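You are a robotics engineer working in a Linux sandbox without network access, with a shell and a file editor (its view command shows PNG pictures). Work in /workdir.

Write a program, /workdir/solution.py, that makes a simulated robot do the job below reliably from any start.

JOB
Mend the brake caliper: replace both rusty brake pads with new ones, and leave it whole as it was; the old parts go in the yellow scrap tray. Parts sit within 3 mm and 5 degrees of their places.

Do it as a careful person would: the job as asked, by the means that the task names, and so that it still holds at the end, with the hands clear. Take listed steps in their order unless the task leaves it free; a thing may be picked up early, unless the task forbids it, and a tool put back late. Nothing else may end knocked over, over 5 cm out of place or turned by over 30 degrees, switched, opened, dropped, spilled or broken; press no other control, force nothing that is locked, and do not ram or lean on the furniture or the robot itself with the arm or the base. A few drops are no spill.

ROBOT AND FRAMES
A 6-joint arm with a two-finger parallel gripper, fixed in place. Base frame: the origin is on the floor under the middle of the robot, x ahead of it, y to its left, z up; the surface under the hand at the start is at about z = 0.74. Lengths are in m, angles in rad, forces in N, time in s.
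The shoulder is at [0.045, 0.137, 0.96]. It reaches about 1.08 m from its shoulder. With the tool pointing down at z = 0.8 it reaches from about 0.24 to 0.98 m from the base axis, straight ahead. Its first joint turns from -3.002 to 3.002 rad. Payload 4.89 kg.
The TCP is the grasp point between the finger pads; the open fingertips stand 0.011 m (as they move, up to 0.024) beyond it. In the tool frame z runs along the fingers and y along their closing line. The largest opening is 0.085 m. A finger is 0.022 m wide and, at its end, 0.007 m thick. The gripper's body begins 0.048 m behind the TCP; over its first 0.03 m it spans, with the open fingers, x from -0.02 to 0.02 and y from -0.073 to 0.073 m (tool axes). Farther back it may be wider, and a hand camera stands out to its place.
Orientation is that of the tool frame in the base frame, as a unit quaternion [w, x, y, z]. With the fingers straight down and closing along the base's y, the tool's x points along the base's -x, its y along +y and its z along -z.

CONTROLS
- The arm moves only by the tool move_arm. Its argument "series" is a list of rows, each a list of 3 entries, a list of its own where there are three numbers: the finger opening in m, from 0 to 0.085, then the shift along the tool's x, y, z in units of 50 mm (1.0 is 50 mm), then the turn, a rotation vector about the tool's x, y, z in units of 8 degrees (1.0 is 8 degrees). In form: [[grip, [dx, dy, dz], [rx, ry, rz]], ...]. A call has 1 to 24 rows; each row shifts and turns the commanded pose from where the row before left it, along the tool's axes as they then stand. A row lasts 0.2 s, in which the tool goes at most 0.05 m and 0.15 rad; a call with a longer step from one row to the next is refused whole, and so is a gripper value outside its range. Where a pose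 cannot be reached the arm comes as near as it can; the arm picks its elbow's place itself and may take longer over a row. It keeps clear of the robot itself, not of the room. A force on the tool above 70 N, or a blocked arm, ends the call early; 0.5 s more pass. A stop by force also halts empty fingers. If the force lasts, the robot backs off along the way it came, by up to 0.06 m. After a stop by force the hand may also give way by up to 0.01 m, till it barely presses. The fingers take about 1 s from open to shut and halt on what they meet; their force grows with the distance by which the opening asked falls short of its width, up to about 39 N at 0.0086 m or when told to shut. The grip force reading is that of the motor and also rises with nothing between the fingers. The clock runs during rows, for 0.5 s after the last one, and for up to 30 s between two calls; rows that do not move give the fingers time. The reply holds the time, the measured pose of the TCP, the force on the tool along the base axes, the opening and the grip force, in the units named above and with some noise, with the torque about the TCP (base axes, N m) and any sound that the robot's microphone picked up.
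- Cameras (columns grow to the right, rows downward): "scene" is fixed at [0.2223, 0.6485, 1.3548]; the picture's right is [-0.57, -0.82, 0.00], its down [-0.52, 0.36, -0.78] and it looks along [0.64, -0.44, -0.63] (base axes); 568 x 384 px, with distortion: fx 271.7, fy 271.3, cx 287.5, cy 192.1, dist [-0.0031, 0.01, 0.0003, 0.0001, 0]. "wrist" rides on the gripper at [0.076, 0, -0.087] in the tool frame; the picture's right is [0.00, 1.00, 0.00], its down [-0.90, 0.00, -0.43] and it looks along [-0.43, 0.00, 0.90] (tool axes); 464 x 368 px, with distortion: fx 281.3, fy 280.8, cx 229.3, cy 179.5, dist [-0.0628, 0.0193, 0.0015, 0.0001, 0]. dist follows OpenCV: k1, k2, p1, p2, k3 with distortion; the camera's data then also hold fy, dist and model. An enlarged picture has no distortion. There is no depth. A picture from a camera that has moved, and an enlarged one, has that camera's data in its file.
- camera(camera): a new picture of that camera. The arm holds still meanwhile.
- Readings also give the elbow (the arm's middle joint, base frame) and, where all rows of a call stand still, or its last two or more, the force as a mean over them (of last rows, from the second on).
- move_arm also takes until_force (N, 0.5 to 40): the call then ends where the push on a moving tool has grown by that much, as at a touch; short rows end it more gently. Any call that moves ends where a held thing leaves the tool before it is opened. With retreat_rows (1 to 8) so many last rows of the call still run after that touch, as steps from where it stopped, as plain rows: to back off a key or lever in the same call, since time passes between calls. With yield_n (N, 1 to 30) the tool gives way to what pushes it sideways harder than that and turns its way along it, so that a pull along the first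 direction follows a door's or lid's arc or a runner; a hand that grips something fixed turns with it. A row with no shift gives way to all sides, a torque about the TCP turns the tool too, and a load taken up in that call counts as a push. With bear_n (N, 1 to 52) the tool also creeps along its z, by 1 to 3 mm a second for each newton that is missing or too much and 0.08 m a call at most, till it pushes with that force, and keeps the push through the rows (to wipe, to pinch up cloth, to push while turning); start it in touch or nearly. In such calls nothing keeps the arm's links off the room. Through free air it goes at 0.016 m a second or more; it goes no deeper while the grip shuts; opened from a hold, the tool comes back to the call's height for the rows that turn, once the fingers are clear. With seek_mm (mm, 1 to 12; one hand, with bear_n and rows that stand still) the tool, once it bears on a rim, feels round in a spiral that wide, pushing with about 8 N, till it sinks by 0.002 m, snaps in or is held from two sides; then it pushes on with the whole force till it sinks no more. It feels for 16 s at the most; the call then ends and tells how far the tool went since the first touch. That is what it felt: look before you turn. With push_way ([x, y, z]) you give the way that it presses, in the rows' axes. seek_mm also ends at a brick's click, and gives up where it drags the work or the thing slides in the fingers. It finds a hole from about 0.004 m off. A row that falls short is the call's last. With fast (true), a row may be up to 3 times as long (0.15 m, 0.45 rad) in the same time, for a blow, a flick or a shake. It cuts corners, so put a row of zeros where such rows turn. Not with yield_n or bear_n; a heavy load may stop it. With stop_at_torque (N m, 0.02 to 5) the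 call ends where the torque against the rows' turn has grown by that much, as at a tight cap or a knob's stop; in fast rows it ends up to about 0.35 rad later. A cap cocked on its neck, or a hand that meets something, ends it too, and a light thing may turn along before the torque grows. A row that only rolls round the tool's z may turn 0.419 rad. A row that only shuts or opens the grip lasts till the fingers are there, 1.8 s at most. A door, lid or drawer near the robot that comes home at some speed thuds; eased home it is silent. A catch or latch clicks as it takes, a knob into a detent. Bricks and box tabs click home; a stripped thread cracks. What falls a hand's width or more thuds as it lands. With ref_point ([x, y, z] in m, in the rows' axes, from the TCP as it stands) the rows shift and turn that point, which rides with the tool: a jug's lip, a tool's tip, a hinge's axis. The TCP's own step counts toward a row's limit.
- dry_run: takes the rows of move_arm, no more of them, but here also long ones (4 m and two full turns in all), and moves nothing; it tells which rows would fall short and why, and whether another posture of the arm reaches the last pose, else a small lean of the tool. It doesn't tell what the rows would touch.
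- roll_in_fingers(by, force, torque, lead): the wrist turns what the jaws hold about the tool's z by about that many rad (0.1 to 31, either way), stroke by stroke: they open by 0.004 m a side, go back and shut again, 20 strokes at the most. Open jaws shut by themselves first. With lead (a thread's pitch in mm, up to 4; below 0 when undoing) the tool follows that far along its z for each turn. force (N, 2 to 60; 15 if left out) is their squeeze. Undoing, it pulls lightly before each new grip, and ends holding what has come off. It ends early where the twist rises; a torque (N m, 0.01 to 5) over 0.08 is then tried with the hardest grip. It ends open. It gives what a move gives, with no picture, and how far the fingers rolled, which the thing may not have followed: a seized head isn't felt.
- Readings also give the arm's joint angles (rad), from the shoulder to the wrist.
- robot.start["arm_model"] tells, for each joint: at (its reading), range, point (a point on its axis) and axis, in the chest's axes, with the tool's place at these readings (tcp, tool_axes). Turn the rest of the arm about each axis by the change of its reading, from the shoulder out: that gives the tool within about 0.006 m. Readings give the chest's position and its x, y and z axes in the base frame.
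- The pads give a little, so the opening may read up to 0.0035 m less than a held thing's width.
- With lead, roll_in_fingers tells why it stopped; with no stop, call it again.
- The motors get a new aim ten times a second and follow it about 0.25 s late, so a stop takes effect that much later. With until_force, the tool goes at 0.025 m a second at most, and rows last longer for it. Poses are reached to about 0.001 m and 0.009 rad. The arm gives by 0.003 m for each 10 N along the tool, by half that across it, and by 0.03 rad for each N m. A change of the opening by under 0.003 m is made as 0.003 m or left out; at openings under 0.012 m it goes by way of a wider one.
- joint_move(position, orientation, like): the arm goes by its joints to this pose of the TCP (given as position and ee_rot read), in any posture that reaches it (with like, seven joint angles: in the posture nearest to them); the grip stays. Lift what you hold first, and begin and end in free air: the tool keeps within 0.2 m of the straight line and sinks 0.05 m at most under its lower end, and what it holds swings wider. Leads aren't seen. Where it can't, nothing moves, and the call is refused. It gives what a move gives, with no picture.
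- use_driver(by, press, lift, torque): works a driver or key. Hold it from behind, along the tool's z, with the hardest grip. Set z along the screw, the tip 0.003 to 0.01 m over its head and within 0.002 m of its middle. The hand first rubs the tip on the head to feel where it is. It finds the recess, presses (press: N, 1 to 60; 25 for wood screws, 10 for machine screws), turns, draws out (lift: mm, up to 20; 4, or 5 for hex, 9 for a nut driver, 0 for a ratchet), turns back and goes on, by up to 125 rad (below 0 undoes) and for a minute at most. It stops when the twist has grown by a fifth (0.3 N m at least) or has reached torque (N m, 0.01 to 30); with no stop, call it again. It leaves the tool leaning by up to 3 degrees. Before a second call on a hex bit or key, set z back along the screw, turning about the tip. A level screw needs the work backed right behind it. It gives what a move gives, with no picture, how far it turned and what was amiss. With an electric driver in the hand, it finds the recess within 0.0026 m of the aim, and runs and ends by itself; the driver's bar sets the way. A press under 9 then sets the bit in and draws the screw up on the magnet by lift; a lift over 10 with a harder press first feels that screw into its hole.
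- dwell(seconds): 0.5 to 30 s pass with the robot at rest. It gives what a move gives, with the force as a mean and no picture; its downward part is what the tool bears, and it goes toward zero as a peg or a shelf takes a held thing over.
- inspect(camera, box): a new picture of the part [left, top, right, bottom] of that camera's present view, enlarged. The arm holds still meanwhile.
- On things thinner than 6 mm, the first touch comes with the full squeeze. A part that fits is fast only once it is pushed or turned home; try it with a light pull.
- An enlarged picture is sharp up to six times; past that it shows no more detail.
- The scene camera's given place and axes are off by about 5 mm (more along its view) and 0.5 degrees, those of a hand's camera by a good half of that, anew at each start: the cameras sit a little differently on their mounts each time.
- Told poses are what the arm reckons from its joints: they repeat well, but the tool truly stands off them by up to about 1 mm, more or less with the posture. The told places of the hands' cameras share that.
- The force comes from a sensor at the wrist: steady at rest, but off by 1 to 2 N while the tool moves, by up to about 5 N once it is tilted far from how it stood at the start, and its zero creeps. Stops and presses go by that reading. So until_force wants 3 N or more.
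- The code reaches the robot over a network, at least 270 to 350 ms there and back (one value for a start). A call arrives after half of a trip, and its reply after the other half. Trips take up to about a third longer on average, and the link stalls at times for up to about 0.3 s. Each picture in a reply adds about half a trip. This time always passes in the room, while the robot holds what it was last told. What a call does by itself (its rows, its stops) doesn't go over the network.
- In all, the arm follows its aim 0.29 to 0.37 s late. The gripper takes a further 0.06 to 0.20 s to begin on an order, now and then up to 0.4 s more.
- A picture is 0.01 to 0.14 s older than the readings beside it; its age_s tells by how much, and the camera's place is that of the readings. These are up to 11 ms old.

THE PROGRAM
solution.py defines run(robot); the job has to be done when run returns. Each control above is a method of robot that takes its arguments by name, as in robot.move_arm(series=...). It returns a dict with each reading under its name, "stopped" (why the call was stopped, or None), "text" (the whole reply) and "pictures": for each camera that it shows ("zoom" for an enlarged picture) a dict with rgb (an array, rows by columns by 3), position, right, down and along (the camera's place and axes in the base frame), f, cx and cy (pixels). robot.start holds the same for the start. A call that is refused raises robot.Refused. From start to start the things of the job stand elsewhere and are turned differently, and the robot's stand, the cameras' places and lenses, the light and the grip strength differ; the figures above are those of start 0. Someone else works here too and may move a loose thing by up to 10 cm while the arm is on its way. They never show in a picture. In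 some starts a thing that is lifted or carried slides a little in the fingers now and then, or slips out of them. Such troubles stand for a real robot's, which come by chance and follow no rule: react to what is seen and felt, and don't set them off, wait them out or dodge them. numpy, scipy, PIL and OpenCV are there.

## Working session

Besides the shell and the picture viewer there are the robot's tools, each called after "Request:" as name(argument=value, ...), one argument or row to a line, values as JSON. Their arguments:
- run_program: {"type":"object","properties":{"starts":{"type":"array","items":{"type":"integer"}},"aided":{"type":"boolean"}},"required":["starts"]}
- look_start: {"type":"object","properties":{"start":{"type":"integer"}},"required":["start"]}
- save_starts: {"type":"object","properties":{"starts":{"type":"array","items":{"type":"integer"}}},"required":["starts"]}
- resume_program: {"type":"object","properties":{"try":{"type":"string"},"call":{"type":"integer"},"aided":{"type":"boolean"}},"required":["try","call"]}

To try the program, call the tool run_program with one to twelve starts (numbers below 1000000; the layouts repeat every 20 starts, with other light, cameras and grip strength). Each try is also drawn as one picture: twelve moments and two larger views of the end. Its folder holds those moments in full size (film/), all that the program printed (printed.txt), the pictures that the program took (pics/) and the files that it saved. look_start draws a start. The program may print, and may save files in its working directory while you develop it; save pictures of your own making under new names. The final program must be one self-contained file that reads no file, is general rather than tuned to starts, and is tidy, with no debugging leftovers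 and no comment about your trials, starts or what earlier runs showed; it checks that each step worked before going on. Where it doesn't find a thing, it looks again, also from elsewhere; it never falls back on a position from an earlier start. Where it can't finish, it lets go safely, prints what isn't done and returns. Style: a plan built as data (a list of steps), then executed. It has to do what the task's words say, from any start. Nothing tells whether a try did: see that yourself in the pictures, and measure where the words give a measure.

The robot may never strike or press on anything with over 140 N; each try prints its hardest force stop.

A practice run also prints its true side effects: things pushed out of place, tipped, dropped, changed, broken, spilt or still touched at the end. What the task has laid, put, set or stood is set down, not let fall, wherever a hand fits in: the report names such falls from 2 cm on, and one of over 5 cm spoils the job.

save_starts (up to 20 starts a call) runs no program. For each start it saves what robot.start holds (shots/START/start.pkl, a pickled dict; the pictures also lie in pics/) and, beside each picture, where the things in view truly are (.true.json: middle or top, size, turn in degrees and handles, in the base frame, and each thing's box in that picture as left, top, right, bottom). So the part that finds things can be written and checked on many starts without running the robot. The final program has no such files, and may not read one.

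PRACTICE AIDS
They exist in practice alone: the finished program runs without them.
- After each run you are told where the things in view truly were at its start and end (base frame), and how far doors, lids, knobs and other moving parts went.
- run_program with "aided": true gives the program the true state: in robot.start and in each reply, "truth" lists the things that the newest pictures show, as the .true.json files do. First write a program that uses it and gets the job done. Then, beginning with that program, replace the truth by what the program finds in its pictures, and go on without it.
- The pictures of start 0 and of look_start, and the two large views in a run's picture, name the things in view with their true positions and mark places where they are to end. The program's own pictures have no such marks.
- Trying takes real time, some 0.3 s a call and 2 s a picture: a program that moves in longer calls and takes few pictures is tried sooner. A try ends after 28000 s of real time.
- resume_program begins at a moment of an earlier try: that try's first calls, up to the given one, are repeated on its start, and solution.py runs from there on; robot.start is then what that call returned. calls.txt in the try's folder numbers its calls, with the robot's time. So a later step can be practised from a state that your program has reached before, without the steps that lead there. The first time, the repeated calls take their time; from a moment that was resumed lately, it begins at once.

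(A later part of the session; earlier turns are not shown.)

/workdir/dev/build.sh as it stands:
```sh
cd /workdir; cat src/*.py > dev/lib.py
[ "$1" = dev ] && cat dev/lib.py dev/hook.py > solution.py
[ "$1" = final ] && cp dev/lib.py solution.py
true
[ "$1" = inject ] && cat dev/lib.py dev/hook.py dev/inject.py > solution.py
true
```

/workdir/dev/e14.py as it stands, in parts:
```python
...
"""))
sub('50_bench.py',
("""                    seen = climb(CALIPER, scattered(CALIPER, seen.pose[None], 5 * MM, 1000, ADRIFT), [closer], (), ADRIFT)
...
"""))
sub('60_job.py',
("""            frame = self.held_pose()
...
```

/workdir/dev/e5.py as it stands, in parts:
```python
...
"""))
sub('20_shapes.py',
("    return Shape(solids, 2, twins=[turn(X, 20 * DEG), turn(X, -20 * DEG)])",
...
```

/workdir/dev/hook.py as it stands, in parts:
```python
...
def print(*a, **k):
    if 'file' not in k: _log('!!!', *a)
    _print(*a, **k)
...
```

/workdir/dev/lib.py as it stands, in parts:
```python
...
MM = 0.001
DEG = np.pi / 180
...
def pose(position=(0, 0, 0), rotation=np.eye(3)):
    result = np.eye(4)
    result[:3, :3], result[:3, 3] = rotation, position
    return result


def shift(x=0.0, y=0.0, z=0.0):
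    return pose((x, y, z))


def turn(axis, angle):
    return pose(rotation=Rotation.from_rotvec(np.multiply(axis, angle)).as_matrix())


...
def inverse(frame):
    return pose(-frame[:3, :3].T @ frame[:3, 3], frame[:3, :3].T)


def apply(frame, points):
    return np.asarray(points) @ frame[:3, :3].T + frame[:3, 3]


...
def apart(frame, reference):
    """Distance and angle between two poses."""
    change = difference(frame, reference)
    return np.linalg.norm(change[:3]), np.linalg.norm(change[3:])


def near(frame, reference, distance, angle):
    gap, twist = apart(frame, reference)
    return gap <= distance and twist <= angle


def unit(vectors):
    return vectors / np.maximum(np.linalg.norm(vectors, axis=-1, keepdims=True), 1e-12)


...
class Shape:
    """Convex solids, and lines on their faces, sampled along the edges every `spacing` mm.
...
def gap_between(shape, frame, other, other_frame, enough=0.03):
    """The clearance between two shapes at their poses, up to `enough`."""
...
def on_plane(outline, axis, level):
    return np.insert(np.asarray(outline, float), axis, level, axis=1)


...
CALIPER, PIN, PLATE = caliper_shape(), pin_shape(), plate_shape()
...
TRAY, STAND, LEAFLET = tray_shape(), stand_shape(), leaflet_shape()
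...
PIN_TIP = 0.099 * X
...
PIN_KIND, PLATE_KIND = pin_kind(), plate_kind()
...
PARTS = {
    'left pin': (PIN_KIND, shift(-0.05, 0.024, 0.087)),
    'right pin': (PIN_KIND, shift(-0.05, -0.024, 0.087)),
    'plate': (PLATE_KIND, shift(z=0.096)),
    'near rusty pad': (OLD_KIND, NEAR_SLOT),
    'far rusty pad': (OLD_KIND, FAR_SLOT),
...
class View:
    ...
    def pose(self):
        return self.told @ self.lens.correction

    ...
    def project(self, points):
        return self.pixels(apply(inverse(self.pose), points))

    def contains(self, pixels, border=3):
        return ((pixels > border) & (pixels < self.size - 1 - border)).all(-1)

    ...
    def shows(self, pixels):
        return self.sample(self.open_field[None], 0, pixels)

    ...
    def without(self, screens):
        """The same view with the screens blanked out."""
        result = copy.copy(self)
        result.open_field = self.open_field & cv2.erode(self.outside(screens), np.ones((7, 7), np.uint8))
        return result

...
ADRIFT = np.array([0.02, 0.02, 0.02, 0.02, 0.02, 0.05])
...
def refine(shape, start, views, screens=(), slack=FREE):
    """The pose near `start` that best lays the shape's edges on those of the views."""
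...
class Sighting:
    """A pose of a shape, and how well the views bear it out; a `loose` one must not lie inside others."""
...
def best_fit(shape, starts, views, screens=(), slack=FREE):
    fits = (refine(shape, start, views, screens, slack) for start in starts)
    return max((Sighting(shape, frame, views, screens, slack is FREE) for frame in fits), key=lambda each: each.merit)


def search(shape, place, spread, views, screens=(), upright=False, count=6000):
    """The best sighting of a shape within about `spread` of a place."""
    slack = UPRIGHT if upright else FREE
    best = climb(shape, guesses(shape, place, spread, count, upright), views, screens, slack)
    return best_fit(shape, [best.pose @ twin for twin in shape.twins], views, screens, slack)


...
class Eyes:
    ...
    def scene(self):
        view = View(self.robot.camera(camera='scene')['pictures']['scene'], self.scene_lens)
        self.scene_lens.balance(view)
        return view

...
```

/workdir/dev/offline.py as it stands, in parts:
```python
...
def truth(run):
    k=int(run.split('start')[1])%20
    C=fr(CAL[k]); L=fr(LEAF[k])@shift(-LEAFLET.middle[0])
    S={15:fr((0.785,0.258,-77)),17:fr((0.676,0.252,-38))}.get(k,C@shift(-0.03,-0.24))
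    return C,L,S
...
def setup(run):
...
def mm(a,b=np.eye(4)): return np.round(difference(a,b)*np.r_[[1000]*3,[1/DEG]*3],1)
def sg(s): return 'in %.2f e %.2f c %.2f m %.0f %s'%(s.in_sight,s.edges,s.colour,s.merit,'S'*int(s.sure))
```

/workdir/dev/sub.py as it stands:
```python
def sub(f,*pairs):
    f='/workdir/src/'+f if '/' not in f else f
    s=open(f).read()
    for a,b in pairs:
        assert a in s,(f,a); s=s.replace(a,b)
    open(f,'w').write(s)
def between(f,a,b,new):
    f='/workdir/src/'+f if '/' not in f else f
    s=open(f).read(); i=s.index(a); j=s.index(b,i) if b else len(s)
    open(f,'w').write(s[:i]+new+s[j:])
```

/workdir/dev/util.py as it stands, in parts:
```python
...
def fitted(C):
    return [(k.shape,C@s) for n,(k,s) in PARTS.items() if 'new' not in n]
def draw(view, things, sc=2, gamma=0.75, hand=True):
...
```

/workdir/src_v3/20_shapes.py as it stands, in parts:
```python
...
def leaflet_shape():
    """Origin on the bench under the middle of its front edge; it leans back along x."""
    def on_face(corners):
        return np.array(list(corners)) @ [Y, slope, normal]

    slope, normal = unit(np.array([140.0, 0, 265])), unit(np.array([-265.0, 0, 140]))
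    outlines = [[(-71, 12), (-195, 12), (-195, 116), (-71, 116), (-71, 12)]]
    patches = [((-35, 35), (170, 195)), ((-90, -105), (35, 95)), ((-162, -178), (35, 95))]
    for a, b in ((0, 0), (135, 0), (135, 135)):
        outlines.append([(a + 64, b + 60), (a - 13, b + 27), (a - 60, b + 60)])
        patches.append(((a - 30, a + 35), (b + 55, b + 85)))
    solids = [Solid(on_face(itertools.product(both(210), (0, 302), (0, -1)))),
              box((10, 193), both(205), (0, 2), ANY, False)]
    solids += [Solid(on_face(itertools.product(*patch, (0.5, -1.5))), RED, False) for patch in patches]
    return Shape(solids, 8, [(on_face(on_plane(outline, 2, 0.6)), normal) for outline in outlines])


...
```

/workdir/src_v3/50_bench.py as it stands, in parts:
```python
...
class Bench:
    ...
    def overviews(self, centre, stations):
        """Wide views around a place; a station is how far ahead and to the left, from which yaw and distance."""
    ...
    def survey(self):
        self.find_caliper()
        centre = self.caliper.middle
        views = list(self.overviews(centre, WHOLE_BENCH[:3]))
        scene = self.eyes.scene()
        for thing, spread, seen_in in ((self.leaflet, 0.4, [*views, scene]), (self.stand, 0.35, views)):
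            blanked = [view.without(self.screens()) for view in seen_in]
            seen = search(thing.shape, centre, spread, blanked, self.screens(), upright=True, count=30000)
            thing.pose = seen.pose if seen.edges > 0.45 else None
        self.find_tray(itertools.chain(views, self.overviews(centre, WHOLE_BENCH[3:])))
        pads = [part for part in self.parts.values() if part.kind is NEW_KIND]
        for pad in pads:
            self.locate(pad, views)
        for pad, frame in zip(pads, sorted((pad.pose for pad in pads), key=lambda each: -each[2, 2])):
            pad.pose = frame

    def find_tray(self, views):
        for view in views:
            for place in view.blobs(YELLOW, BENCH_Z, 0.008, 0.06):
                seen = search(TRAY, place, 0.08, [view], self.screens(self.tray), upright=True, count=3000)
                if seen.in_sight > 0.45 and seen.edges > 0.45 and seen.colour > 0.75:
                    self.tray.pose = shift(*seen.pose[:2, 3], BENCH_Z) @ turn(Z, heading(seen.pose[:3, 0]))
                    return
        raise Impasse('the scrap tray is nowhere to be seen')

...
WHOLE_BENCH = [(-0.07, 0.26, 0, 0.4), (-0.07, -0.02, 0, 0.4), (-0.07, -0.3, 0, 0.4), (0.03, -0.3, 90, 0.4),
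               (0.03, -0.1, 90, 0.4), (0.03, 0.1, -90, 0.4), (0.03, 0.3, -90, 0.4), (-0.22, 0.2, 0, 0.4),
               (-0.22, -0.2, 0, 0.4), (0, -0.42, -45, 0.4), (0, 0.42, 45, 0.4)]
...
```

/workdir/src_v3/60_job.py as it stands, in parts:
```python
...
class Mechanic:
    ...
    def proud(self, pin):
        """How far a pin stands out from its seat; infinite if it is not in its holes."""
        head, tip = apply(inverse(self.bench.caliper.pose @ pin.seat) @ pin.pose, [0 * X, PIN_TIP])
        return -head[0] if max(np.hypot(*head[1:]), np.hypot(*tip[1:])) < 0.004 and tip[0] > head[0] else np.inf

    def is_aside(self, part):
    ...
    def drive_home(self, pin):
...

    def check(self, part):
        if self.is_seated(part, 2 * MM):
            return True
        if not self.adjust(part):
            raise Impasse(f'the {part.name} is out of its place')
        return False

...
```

```bash
cd /workdir/dev; cat > t13.py <<'EOF'
from offline import *
ims=[]
for run in sys.argv[1:]:
    V,C,f=setup(run); _,L,S=truth(run)
    views=[V(x) for x in [f['closer']]+f['wide'][:2]]
    ims+=[draw(v,[(LEAFLET,L)],2)[400:,100:900] for v in views]
    v=V(f['first']); im=draw(v,[(LEAFLET,L)],3); c=(v.project(apply(L,LEAFLET.middle))*3).astype(int); im=np.pad(im,((400,400),(400,400),(0,0)))
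    ims.append(im[c[1]+400-168:c[1]+400+168,c[0]:c[0]+800])
Image.fromarray(np.vstack([np.hstack(ims[k:k+2]) for k in range(0,len(ims),2)])).save('/workdir/a.png')
EOF
python t13.py 021_start733104
cat > t14.py <<'EOF'
from offline import *
from multiprocessing import Pool
def one(run):
    try: V,C,f=setup(run)
    except Exception as e: return None
    _,L,S=truth(run)
    views=[V(x) for x in f['wide']]+[V(f['scene'])]; scr=[(CALIPER,C)]+fitted(C)
    bl=[v.without(scr) for v in views]
    s=search(LEAFLET,apply(C,CALIPER.middle),0.4,bl,scr,upright=True,count=30000)
    return '%s L%d %s %s'%(run[4:],int(run.split('start')[1])%20,'ok' if near(s.pose,L,0.02,5*DEG) else 'BAD '+str(mm(s.pose,L)[[0,1,5]]),sg(s))
runs=[os.path.basename(r) for r in sorted(glob.glob('/workdir/runs/0*')) if os.path.basename(r)[:3] in ('015','016','017','018','019','021')]
runs.sort(key=lambda r:int(r.split('start')[1])%20)
with Pool(2) as p:
    for r in p.imap(one,runs): print(r)
EOF
python t14.py
```

```text
start20 L0 ok in 0.38 e 0.61 c 0.36 m -112 
start100 L0 ok in 0.42 e 0.53 c 0.51 m -86 
start21 L1 ok in 0.32 e 0.62 c 0.80 m 92 S
start101 L1 ok in 0.43 e 0.72 c 0.85 m 210 S
start4021 L1 ok in 0.42 e 0.56 c 0.84 m 106 S
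start42 L2 ok in 0.41 e 0.65 c 0.77 m 111 S
start62 L2 ok in 0.39 e 0.56 c 0.65 m 8 S
start102 L2 ok in 0.39 e 0.56 c 0.40 m -116 
start43 L3 ok in 0.32 e 0.70 c 0.74 m 98 S
start103 L3 ok in 0.41 e 0.60 c 0.71 m 61 S
start44 L4 ok in 0.32 e 0.57 c 0.39 m -93 
start104 L4 ok in 0.39 e 0.73 c 0.81 m 167 S
start733104 L4 BAD [-52.  -40.2 -93.5] in 0.19 e 0.40 c 0.48 m -75 
start25 L5 ok in 0.43 e 0.74 c 0.83 m 196 S
start105 L5 ok in 0.41 e 0.63 c 0.56 m -3 
start17305 L5 ok in 0.43 e 0.70 c 0.84 m 186 S
start46 L6 ok in 0.42 e 0.79 c 0.76 m 198 S
start106 L6 ok in 0.44 e 0.73 c 0.83 m 207 S
start52886 L6 ok in 0.41 e 0.65 c 0.78 m 121 S
start47 L7 ok in 0.45 e 0.69 c 0.79 m 165 S
start107 L7 ok in 0.45 e 0.63 c 0.85 m 170 S
start48 L8 BAD [16.3 28.2  1.8] in 0.42 e 0.65 c 0.59 m 23 
start108 L8 ok in 0.42 e 0.67 c 0.75 m 121 S
start49 L9 ok in 0.41 e 0.62 c 0.83 m 131 S
start109 L9 ok in 0.29 e 0.62 c 0.83 m 97 S
start999989 L9 ok in 0.33 e 0.62 c 0.82 m 100 S
start30 L10 BAD [9.4 1.4 5.8] in 0.37 e 0.51 c 0.54 m -65 
start50 L10 ok in 0.40 e 0.70 c 0.79 m 149 S
start110 L10 ok in 0.42 e 0.61 c 0.78 m 105 S
start380010 L10 ok in 0.37 e 0.72 c 0.81 m 156 S
start31 L11 ok in 0.42 e 0.79 c 0.79 m 202 S
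start111 L11 ok in 0.44 e 0.67 c 0.81 m 161 S
start52 L12 ok in 0.42 e 0.72 c 0.81 m 173 S
start112 L12 ok in 0.42 e 0.65 c 0.83 m 161 S
start90412 L12 BAD [  69.9 -221.5  -95.3] in 0.14 e 0.49 c 0.53 m -30 
start33 L13 ok in 0.35 e 0.67 c 0.80 m 120 S
start53 L13 ok in 0.33 e 0.63 c 0.83 m 106 S
start113 L13 ok in 0.43 e 0.66 c 0.86 m 173 S
start131313 L13 ok in 0.32 e 0.63 c 0.84 m 111 S
start54 L14 ok in 0.42 e 0.67 c 0.61 m 40 S
start114 L14 ok in 0.44 e 0.50 c 0.66 m -23 
start55 L15 ok in 0.37 e 0.57 c 0.62 m -6 S
start115 L15 ok in 0.30 e 0.72 c 0.85 m 145 S
start56 L16 ok in 0.36 e 0.71 c 0.84 m 169 S
start116 L16 ok in 0.36 e 0.69 c 0.82 m 148 S
start246816 L16 ok in 0.35 e 0.63 c 0.85 m 130 S
start57 L17 ok in 0.42 e 0.54 c 0.46 m -104 
start117 L17 ok in 0.43 e 0.55 c 0.47 m -101 
start38 L18 ok in 0.46 e 0.63 c 0.85 m 167 S
start58 L18 ok in 0.40 e 0.72 c 0.39 m -47 
start118 L18 ok in 0.43 e 0.66 c 0.82 m 156 S
start507218 L18 ok in 0.45 e 0.76 c 0.86 m 233 S
start39 L19 ok in 0.40 e 0.68 c 0.78 m 140 S
start119 L19 ok in 0.42 e 0.59 c 0.77 m 87 S
```

View /workdir/a.png

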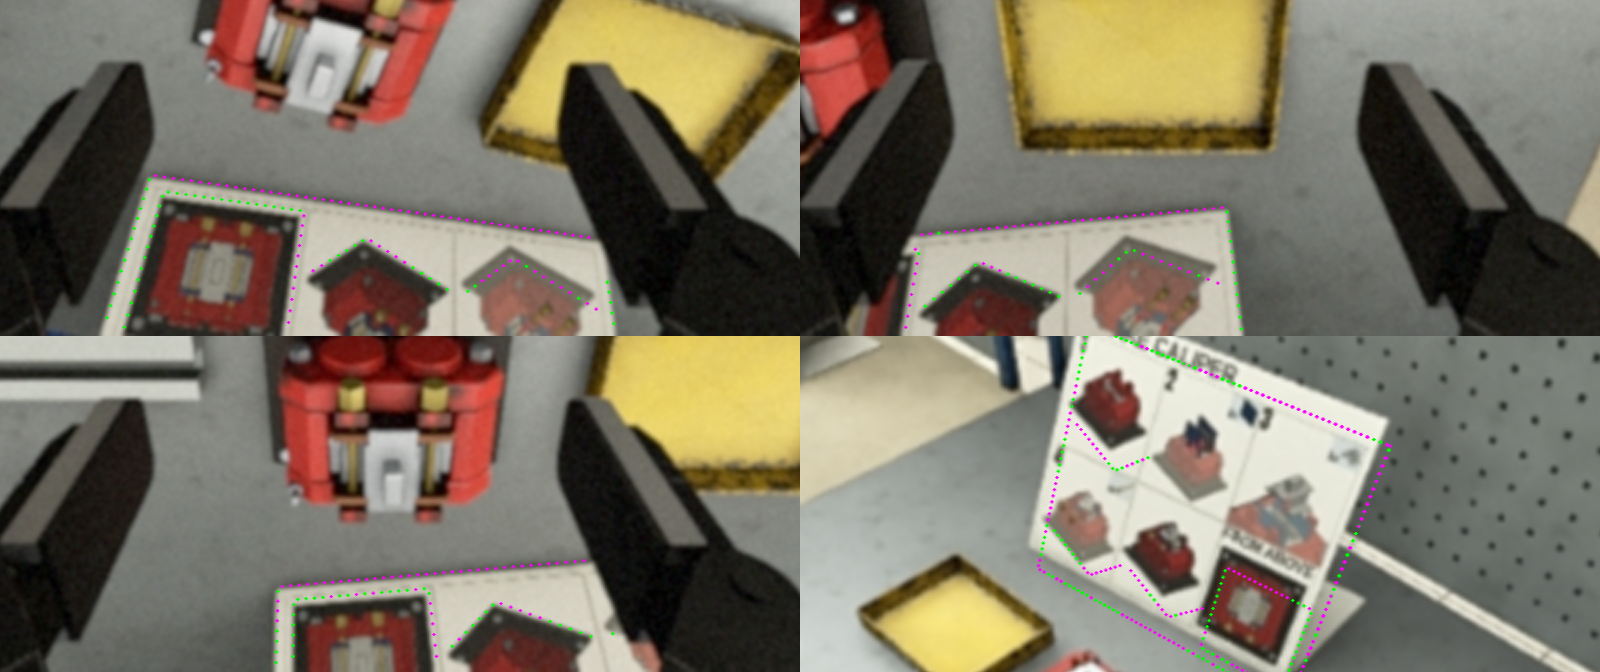

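```bash
cd /workdir/dev; cat > t14.py <<'EOF'
from offline import *
from multiprocessing import Pool
def one(run):
    try: V,C,f=setup(run)
    except Exception as e: return None
    _,L,S=truth(run)
    views=[V(x) for x in f['wide']]; scr=[(CALIPER,C)]+fitted(C)
    bl=[v.without(scr) for v in views]
    out='%s L%d n%d'%(run[9:],int(run.split('start')[1])%20,len(views))
    for k in range(2):
        s=search(LEAFLET,apply(C,CALIPER.middle),0.4,bl,scr,upright=True,count=30000)
        ok=near(s.pose,L,0.006,1.5*DEG)
        if k==0 or not ok: out+=' | %s %s'%('ok' if ok else 'BAD '+str(mm(s.pose,L)[[0,1,5]]),sg(s))
    scr.append((LEAFLET,L)); bl=[v.without(scr) for v in views]
    for k in range(2):
        s=search(STAND,apply(C,CALIPER.middle),0.35,bl,scr,upright=True,count=30000)
        ok=near(s.pose,S,0.004,1.5*DEG)
        if not ok or not s.sure or s.edges<0.68: out+=' | stand %s %s'%('ok' if ok else 'BAD '+str(mm(s.pose,S)[[0,1,5]]),sg(s))
    return out
runs=[os.path.basename(r) for r in sorted(glob.glob('/workdir/runs/0*')) if os.path.basename(r)[:3] in ('015','016','017','018','019','021')]
runs.sort(key=lambda r:int(r.split('start')[1])%20)
with Pool(2) as p:
    for r in p.imap(one,runs): print(r)
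EOF
python t14.py
```

```text
20 L0 n3 | BAD [2.1 1.  1.7] in 0.24 e 0.67 c 0.87 m 79 S | BAD [2.1 1.2 1.8] in 0.24 e 0.66 c 0.87 m 78 S
100 L0 n3 | BAD [-0.4 -8.1  0.5] in 0.27 e 0.72 c 0.84 m 93 S | BAD [-0.8 -8.   0.5] in 0.27 e 0.72 c 0.84 m 93 S
21 L1 n3 | BAD [-3.6 -1.9 -3.1] in 0.20 e 0.63 c 0.88 m 56 S | BAD [-3.2 -1.5 -3.2] in 0.20 e 0.62 c 0.87 m 55 S
101 L1 n3 | BAD [ 3.9  6.4 -0.2] in 0.23 e 0.69 c 0.90 m 83 S
4021 L1 n3 | ok in 0.23 e 0.67 c 0.90 m 79 S
42 L2 n3 | BAD [ 0.5 -3.5  2.6] in 0.25 e 0.66 c 0.83 m 69 S | BAD [ 1.3 -3.8  2.7] in 0.25 e 0.65 c 0.83 m 67 S
62 L2 n3 | BAD [-3.5 -5.2  4.4] in 0.24 e 0.56 c 0.78 m 32 S | BAD [-1.6 -3.6  2.7] in 0.25 e 0.66 c 0.75 m 52 S
102 L2 n3 | ok in 0.25 e 0.68 c 0.76 m 56 S | BAD [-9.3 -4.1  3.6] in 0.25 e 0.56 c 0.83 m 47 S
43 L3 n3 | ok in 0.23 e 0.62 c 0.71 m 29 S
103 L3 n3 | ok in 0.23 e 0.65 c 0.67 m 27 S | BAD [ 4.  -8.4 -0.2] in 0.23 e 0.72 c 0.73 m 51 S
44 L4 n3 | ok in 0.20 e 0.75 c 0.75 m 54 S
104 L4 n3 | BAD [-1.   2.5  4.4] in 0.24 e 0.54 c 0.81 m 35  | BAD [ 2.6 -0.2  2.5] in 0.24 e 0.58 c 0.81 m 42 S
733104 L4 n3 | ok in 0.22 e 0.64 c 0.79 m 48 S
25 L5 n3 | ok in 0.24 e 0.72 c 0.84 m 83 S
105 L5 n3 | ok in 0.23 e 0.69 c 0.88 m 78 S
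17305 L5 n3 | BAD [-1.2 -2.8  1.6] in 0.24 e 0.66 c 0.86 m 73 S | BAD [-2.5 -4.   2.6] in 0.24 e 0.62 c 0.85 m 59 S
46 L6 n3 | BAD [ 2.8 -0.1  1.9] in 0.24 e 0.62 c 0.70 m 29 S | BAD [ 3.7 -0.8  2.5] in 0.24 e 0.58 c 0.71 m 20 S
106 L6 n3 | BAD [ 4.4 -1.2  2.8] in 0.24 e 0.61 c 0.81 m 51 S | BAD [ 1.5 -4.7  2.7] in 0.25 e 0.54 c 0.82 m 39 
52886 L6 n3 | BAD [ 1.4 -9.3  2.3] in 0.25 e 0.54 c 0.82 m 37  | BAD [ 3.1 -7.9  2.5] in 0.25 e 0.54 c 0.81 m 38 
47 L7 n3 | BAD [ 4.4 -9.7  2.6] in 0.26 e 0.52 c 0.88 m 49  | BAD [ 4.  -9.6  2.6] in 0.25 e 0.52 c 0.88 m 49 
107 L7 n3 | BAD [-3.8 -6.8  3.9] in 0.27 e 0.54 c 0.89 m 59  | BAD [-2.4 -6.5  4.3] in 0.27 e 0.58 c 0.90 m 74 S
48 L8 n3 | BAD [ 2.7 -1.4  2.4] in 0.23 e 0.63 c 0.82 m 51 S | BAD [ 2.8 -1.5  2.3] in 0.23 e 0.62 c 0.82 m 49 S
108 L8 n3 | BAD [ 6.6 -2.3  2. ] in 0.24 e 0.57 c 0.83 m 42 S | BAD [ 4.4 -3.9  2.2] in 0.24 e 0.59 c 0.82 m 45 S | stand ok in 0.55 e 0.59 c 1.00 m 139 S | stand ok in 0.55 e 0.59 c 1.00 m 138 S
49 L9 n3 | BAD [ 7.8 -2.6  4. ] in 0.23 e 0.60 c 0.89 m 64 S | BAD [ 8.7 -2.9  8.9] in 0.23 e 0.60 c 0.88 m 58 S
109 L9 n3 | BAD [6.6 0.2 1.3] in 0.23 e 0.56 c 0.86 m 49 S | BAD [7.6 1.1 1.3] in 0.23 e 0.56 c 0.86 m 49 S
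999989 L9 n3 | BAD [ 8.6 -0.7  2.8] in 0.24 e 0.54 c 0.87 m 51  | BAD [ 6.5 -1.4  2.7] in 0.24 e 0.56 c 0.88 m 55 S
30 L10 n3 | ok in 0.23 e 0.78 c 0.84 m 86 S
50 L10 n3 | ok in 0.23 e 0.78 c 0.83 m 86 S
110 L10 n3 | BAD [ 0.4 -4.6  2.5] in 0.22 e 0.68 c 0.88 m 70 S | BAD [ 0.3 -4.6  2.5] in 0.22 e 0.68 c 0.88 m 71 S
380010 L10 n3 | ok in 0.23 e 0.78 c 0.85 m 92 S
31 L11 n3 | ok in 0.27 e 0.80 c 0.76 m 91 S | BAD [6.6 0.2 0.3] in 0.27 e 0.81 c 0.76 m 96 S
111 L11 n3 | BAD [ 8.3 -0.9  0.1] in 0.28 e 0.80 c 0.77 m 95 S | BAD [ 8.6 -1.1 -0. ] in 0.28 e 0.78 c 0.77 m 92 S
52 L12 n3 | ok in 0.23 e 0.73 c 0.90 m 94 S | BAD [-2.6 -8.9  0.5] in 0.23 e 0.73 c 0.87 m 87 S
112 L12 n3 | ok in 0.25 e 0.73 c 1.00 m 124 S
90412 L12 n3 | ok in 0.25 e 0.67 c 0.84 m 72 S
33 L13 n3 | ok in 0.27 e 0.73 c 0.85 m 93 S
53 L13 n3 | ok in 0.26 e 0.71 c 0.92 m 101 S
113 L13 n3 | ok in 0.25 e 0.64 c 0.90 m 79 S
131313 L13 n3 | ok in 0.25 e 0.66 c 0.91 m 84 S
54 L14 n3 | ok in 0.24 e 0.63 c 0.84 m 62 S
114 L14 n3 | BAD [ 3.6  1.8 -1.6] in 0.24 e 0.73 c 0.80 m 73 S | BAD [ 4.4  3.  -1.8] in 0.24 e 0.73 c 0.81 m 74 S
55 L15 n3 | ok in 0.21 e 0.69 c 0.90 m 80 S
115 L15 n3 | BAD [5.1 3.8 1. ] in 0.21 e 0.69 c 0.93 m 84 S
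56 L16 n3 | BAD [-3.7 -4.8 -0.1] in 0.20 e 0.74 c 1.00 m 102 S | BAD [-3.3 -5.4 -0.2] in 0.20 e 0.74 c 1.00 m 101 S
116 L16 n3 | ok in 0.18 e 0.77 c 0.97 m 90 S
246816 L16 n3 | ok in 0.20 e 0.70 c 0.99 m 92 S
57 L17 n3 | ok in 0.28 e 0.70 c 0.78 m 74 S
117 L17 n3 | ok in 0.27 e 0.61 c 0.78 m 50 S
38 L18 n3 | ok in 0.27 e 0.71 c 0.99 m 122 S
58 L18 n3 | ok in 0.26 e 0.72 c 0.97 m 116 S | BAD [4.7 4.  6.5] in 0.25 e 0.59 c 0.78 m 39 S
118 L18 n3 | ok in 0.25 e 0.80 c 1.00 m 136 S
507218 L18 n3 | ok in 0.25 e 0.69 c 0.89 m 91 S
39 L19 n3 | BAD [ 5.5 -3.7  0.7] in 0.19 e 0.77 c 0.84 m 72 S | BAD [ 5.1 -3.7  0.6] in 0.19 e 0.76 c 0.84 m 72 S
119 L19 n3 | ok in 0.21 e 0.79 c 0.83 m 82 S
```

```bash
cd /workdir/dev; cat > t15.py <<'EOF'
from offline import *
slope=unit(np.array([140.0,0,265]))
ims=[]
for run in ['019_start110','018_start104','019_start111']:
    V,C,f=setup(run); _,L,S=truth(run)
    a,b=np.meshgrid(np.arange(-230,230,1/3),np.arange(-15,105,1/3))
    P=apply(L,(a[...,None]*Y+b[...,None]*slope)*MM); acc=0;w=1e-6
    for x in [f['closer']]+f['wide']:
        v=V(x); px=v.project(P).astype(np.float32); m=(v.shows(px)&v.contains(px))[...,None]
        acc=acc+m*cv2.remap(v.image,px,None,cv2.INTER_CUBIC); w=w+m
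    im=np.ascontiguousarray(np.uint8((acc/w).clip(0,255)))
    for p in LEAFLET.points:
        cv2.circle(im,(int((p[1]/MM+230)*3),int((p@slope/MM+15)*3)),2,(0,255,0),-1)
    for t in range(-200,201,50): cv2.putText(im,str(t),((t+230)*3,14),0,0.45,(255,255,0)); cv2.line(im,((t+230)*3,0),((t+230)*3,25),(255,255,0))
    ims.append(im)
Image.fromarray(np.vstack(ims)).save('/workdir/a.png')
EOF
python t15.py
```

```text
(no output)
```

View /workdir/a.png

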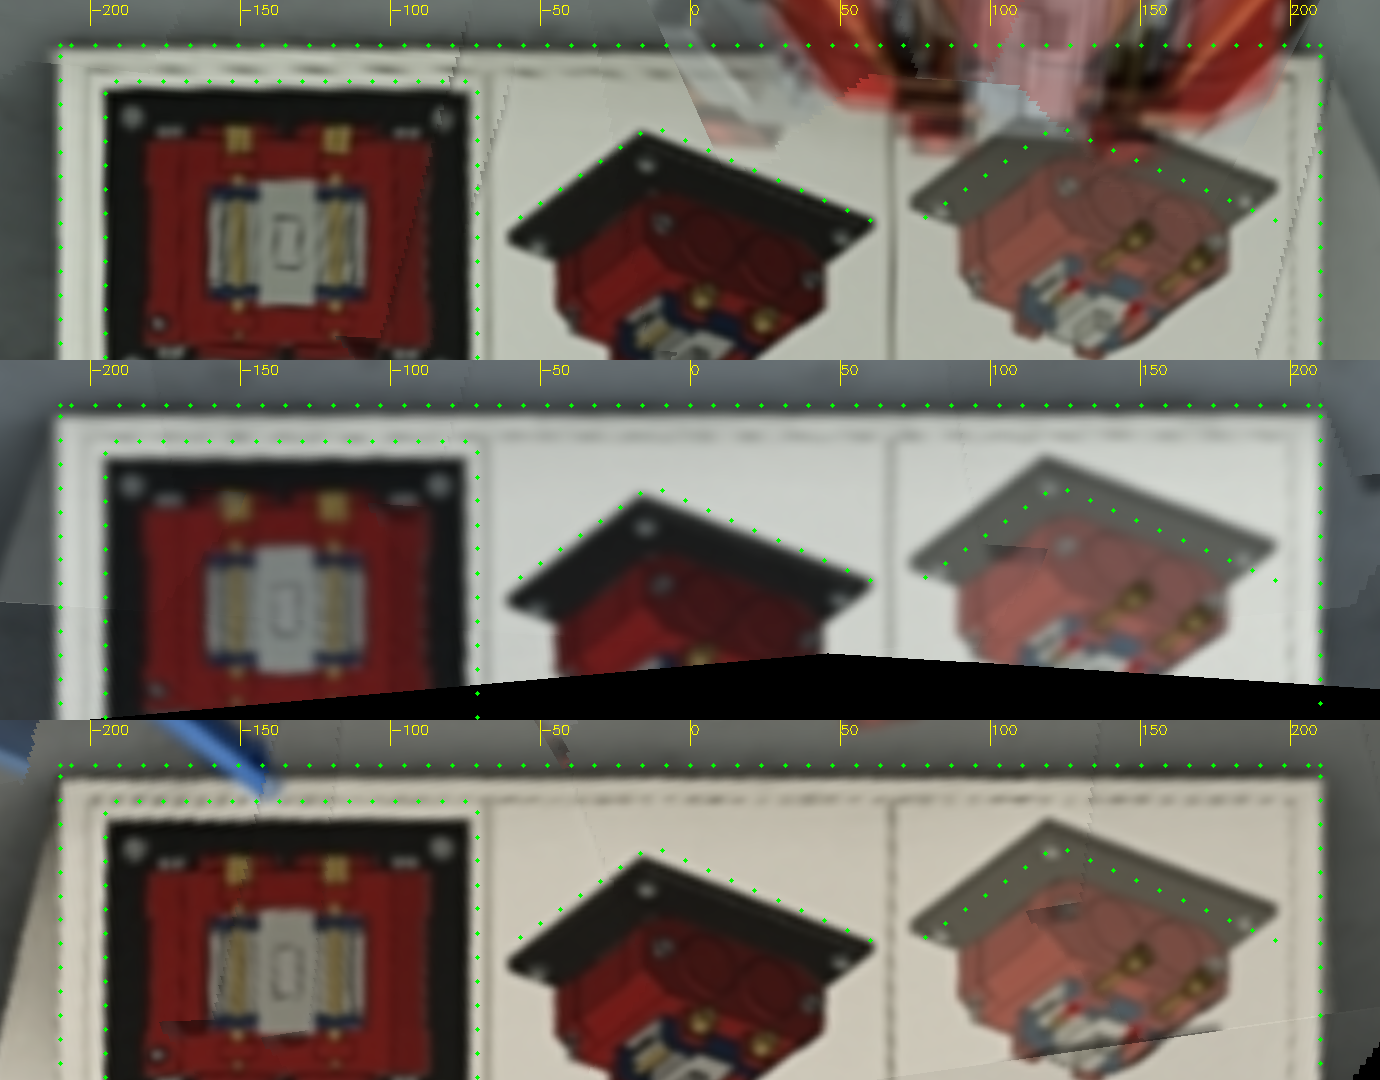

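```bash
cd /workdir/dev; cat > e15.py <<'EOF'
from sub import sub,between
sub('20_shapes.py',
("""    outlines = [[(-71, 12), (-195, 12), (-195, 116), (-71, 116), (-71, 12)]]
""","""    outlines = [[(-74, 14.5), (-195, 14.5), (-195, 116), (-74, 116), (-74, 14.5)]]
"""),
("""    for a, b in ((0, 0), (135, 0), (135, 135)):
        outlines.append([(a + 64, b + 60), (a - 13, b + 27), (a - 60, b + 60)])
        patches.append(((a - 30, a + 35), (b + 55, b + 85)))
""","""    for a, b in ((0, 0), (134.5, -13), (134.5, 135)):
        outlines.append([(a + 61, b + 56.3), (a - 15.7, b + 26.3), (a - 61.3, b + 61.3)])
        patches.append(((a - 30, a + 30), (b + 58, b + 80)))
"""),
("""    return Shape(solids, 8, [(on_face(on_plane(outline, 2, 0.6)), normal) for outline in outlines])
""","""    twins = [move for s in (-1, 1) for move in (shift(x=s * 7 * MM), shift(y=s * 8 * MM), turn(Z, s * 3 * DEG))]
    return Shape(solids, 8, [(on_face(on_plane(outline, 2, 0.6)), normal) for outline in outlines], twins)
"""))
between('50_bench.py',"        scene = self.eyes.scene()\n","        self.find_tray(itertools","""        for thing in (self.leaflet, self.stand):
            thing.pose = self.find_obstacle(thing.shape, views)
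""")
sub('50_bench.py',("""    def find_tray(self, views):
""",'''    def find_obstacle(self, shape, views):
        """The pose of something that stands near the caliper, if any; views are added till it is made out."""
        centre, screens = self.caliper.middle, self.screens()
        more = ([view] for view in self.overviews(centre, WHOLE_BENCH[3:]))
        for so_far in itertools.accumulate(more, initial=views):
            blanked = [view.without(screens) for view in so_far]
            seen = search(shape, centre, 0.4, blanked, screens, upright=True, count=30000)
            if seen.edges > 0.5 and seen.merit > 0 and gap_between(shape, seen.pose, *screens[0]) > -5 * MM:
                return seen.pose
        return None

    def find_tray(self, views):
'''),
("""            if seen.edges > 0.5 and seen.merit > 0 and gap_between(shape, seen.pose, *screens[0]) > -5 * MM:
""","""            clear = gap_between(shape, seen.pose, CALIPER, self.caliper.pose) > -5 * MM
            if clear and seen.edges > 0.5 and seen.merit > 0:
"""))
EOF
python e15.py; cat > t14.py <<'EOF'
from offline import *
from multiprocessing import Pool
def one(run):
    try: V,C,f=setup(run)
    except Exception as e: return []
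    _,L,S=truth(run)
    views=[V(x) for x in f['wide']]; scr=[(CALIPER,C)]+fitted(C); out=[]
    for n,(sh,T) in enumerate(((LEAFLET,L@shift(0.003)),(STAND,S))):
        bl=[v.without(scr) for v in views]
        for k in range(2):
            s=search(sh,apply(C,CALIPER.middle),0.4,bl,scr,upright=True,count=30000)
            d,a=apart(s.pose,T); out.append((n,d/MM,a/DEG,s.edges,s.colour,s.merit))
            if d>0.008 or a>1.5*DEG: print(run,n,mm(s.pose,T)[[0,1,5]],sg(s),flush=True)
        scr.append((sh,s.pose))
    return out
runs=[os.path.basename(r) for r in sorted(glob.glob('/workdir/runs/0*')) if os.path.basename(r)[:3] in ('015','016','017','018','019','021')]
with Pool(2) as p: A=np.array(sum(p.map(one,runs),[]))
for n in (0,1): B=A[A[:,0]==n][:,1:]; print(len(B),B.min(0),np.median(B,0),B.max(0))
EOF
python t14.py
```

```text
108 [ 0.75  0.01  0.73  0.76 80.57] [  2.95   0.28   0.91   0.9  133.25] [  5.92   0.79   0.97   0.98 167.08]
108 [  0.58   0.05   0.59   0.88 121.69] [  1.8    0.17   0.86   1.   237.8 ] [  3.11   0.59   0.93   1.   268.61]
```

```bash
cd /workdir/dev; cat > t16.py <<'EOF'
from offline import *
run='018_start108'
V,C,f=setup(run); print(mm(C,truth(run)[0]), mm(V(471).lens.correction))
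P={n:(k.shape,C@s) for n,(k,s) in PARTS.items() if 'rusty' not in n}
seat=P.pop('left pin')[1]; scr=[(CALIPER,C)]+list(P.values())
views=[];frame=seat;seats=[seat@shift(-p) for p in np.arange(0,0.08,0.0075)]
for i in (471,476):
    views.append(V(i)); print(i,'caliper',sg(Sighting(CALIPER,C,views[-1:],scr[1:])), mm(inverse(C)@refine(CALIPER,C,views[-1:],scr[1:],ADRIFT)))
    seen=max((best_fit(PIN,[s],views,scr) for s in [frame,*seats]),key=lambda s:s.merit)
    seen=max((best_fit(PIN,[seen.pose@t],views,scr) for t in PIN.twins),key=lambda s:s.merit)
    print(mm(inverse(seat)@seen.pose),sg(seen),apply(inverse(seat)@seen.pose,[0*X,PIN_TIP]).ravel()/MM)
    for k in range(3):
        s=search(PIN,apply(frame,PIN.middle),0.03,views,scr); print('  search',mm(inverse(seat)@s.pose),sg(s))
    frame=seen.pose
Image.fromarray(np.hstack([draw(v,[(PIN,frame)]+scr,1.5) for v in views])).save('/workdir/a.png')
EOF
python t16.py
```

```text
[ 0.   0.9  0.1  0.   0.  -0.5] [ 0.9  2.1 -0.4 -0.3  0.1  0. ]
471 caliper in 0.43 e 0.67 c 0.88 m 183 S [ 0.3 -1.  -0.6 -0.3 -0.2  0. ]
[ -0.2   0.3  -1.1 -28.4   2.1  -1.2] in 0.59 e 0.87 c 0.89 m 51 S [-0.17  0.35 -1.06 98.74 -2.56 -4.11]
  search [ -1.6   0.9   0.1  31.7  13.4 -12.2] in 0.31 e 0.85 c 0.85 m 7 
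  search [-14.1 -37.6 -80.   15.2   2.9   0. ] in 0.14 e 0.73 c 1.00 m 11 
  search [ -9.1 -23.7 -51.8  24.1   2.1  -0.8] in 0.15 e 0.59 c 1.00 m 3 
476 caliper in 0.31 e 0.75 c 0.82 m 132 S [-0.3  0.4 -0.4  0.2  0.   0. ]
[ -0.2   0.2  -1.4 -29.1   2.1  -1.1] in 0.51 e 0.79 c 0.87 m 70 S [-0.17  0.16 -1.37 98.75 -2.6  -4.28]
  search [-12.9 -31.8 -76.3 -73.1   1.1  -3.5] in 0.06 e 0.77 c 1.00 m 3 
  search [-12.8 -31.3 -74.7 -65.1   2.   -2.7] in 0.06 e 0.60 c 0.99 m 2 
  search [-12.9 -31.8 -76.4 -73.2   0.8  -3.7] in 0.05 e 0.75 c 1.00 m 2 
```

View /workdir/a.png

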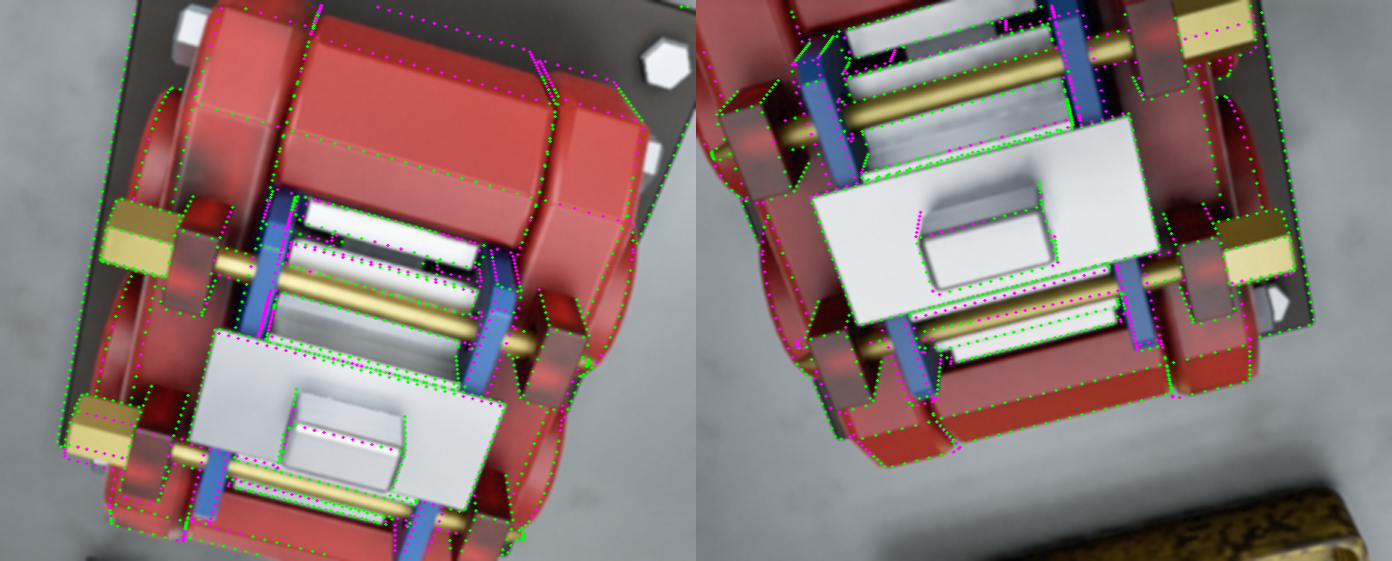

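```bash
cd /workdir/dev; cat > e16.py <<'EOF'
from sub import sub,between
sub('60_job.py',
("""        return -head[0] if max(np.hypot(*head[1:]), np.hypot(*tip[1:])) < 0.004 and tip[0] > head[0] else np.inf
""","""        return -head[0] if np.hypot(*head[1:]) < 0.004 and np.hypot(*tip[1:]) < 0.007 and tip[0] > head[0] else np.inf
"""),
("""    def check(self, part):
        if self.is_seated""","""    def check(self, part):
        if part.kind is PIN_KIND:
            return self.drive_home(part)
        if self.is_seated"""))
EOF
python e16.py; cd ..; sh dev/build.sh dev; cat dev/locerr.py | head -30
```

```text
import sys,re,glob
for f in sorted(glob.glob(f'/workdir/runs/{sys.argv[1]}*/log.txt')):
    for l in open(f):
        m=re.search(r"(locate|measure_grasp) ->.*err \[(.*?)\]",l)
        if m and sum(float(x)**2 for x in m.group(2).split())**.5>(2.6 if m.group(1)=='locate' else 3.5): print(f.split('/')[3],re.sub(' +',' ',l.strip())[:150])
```

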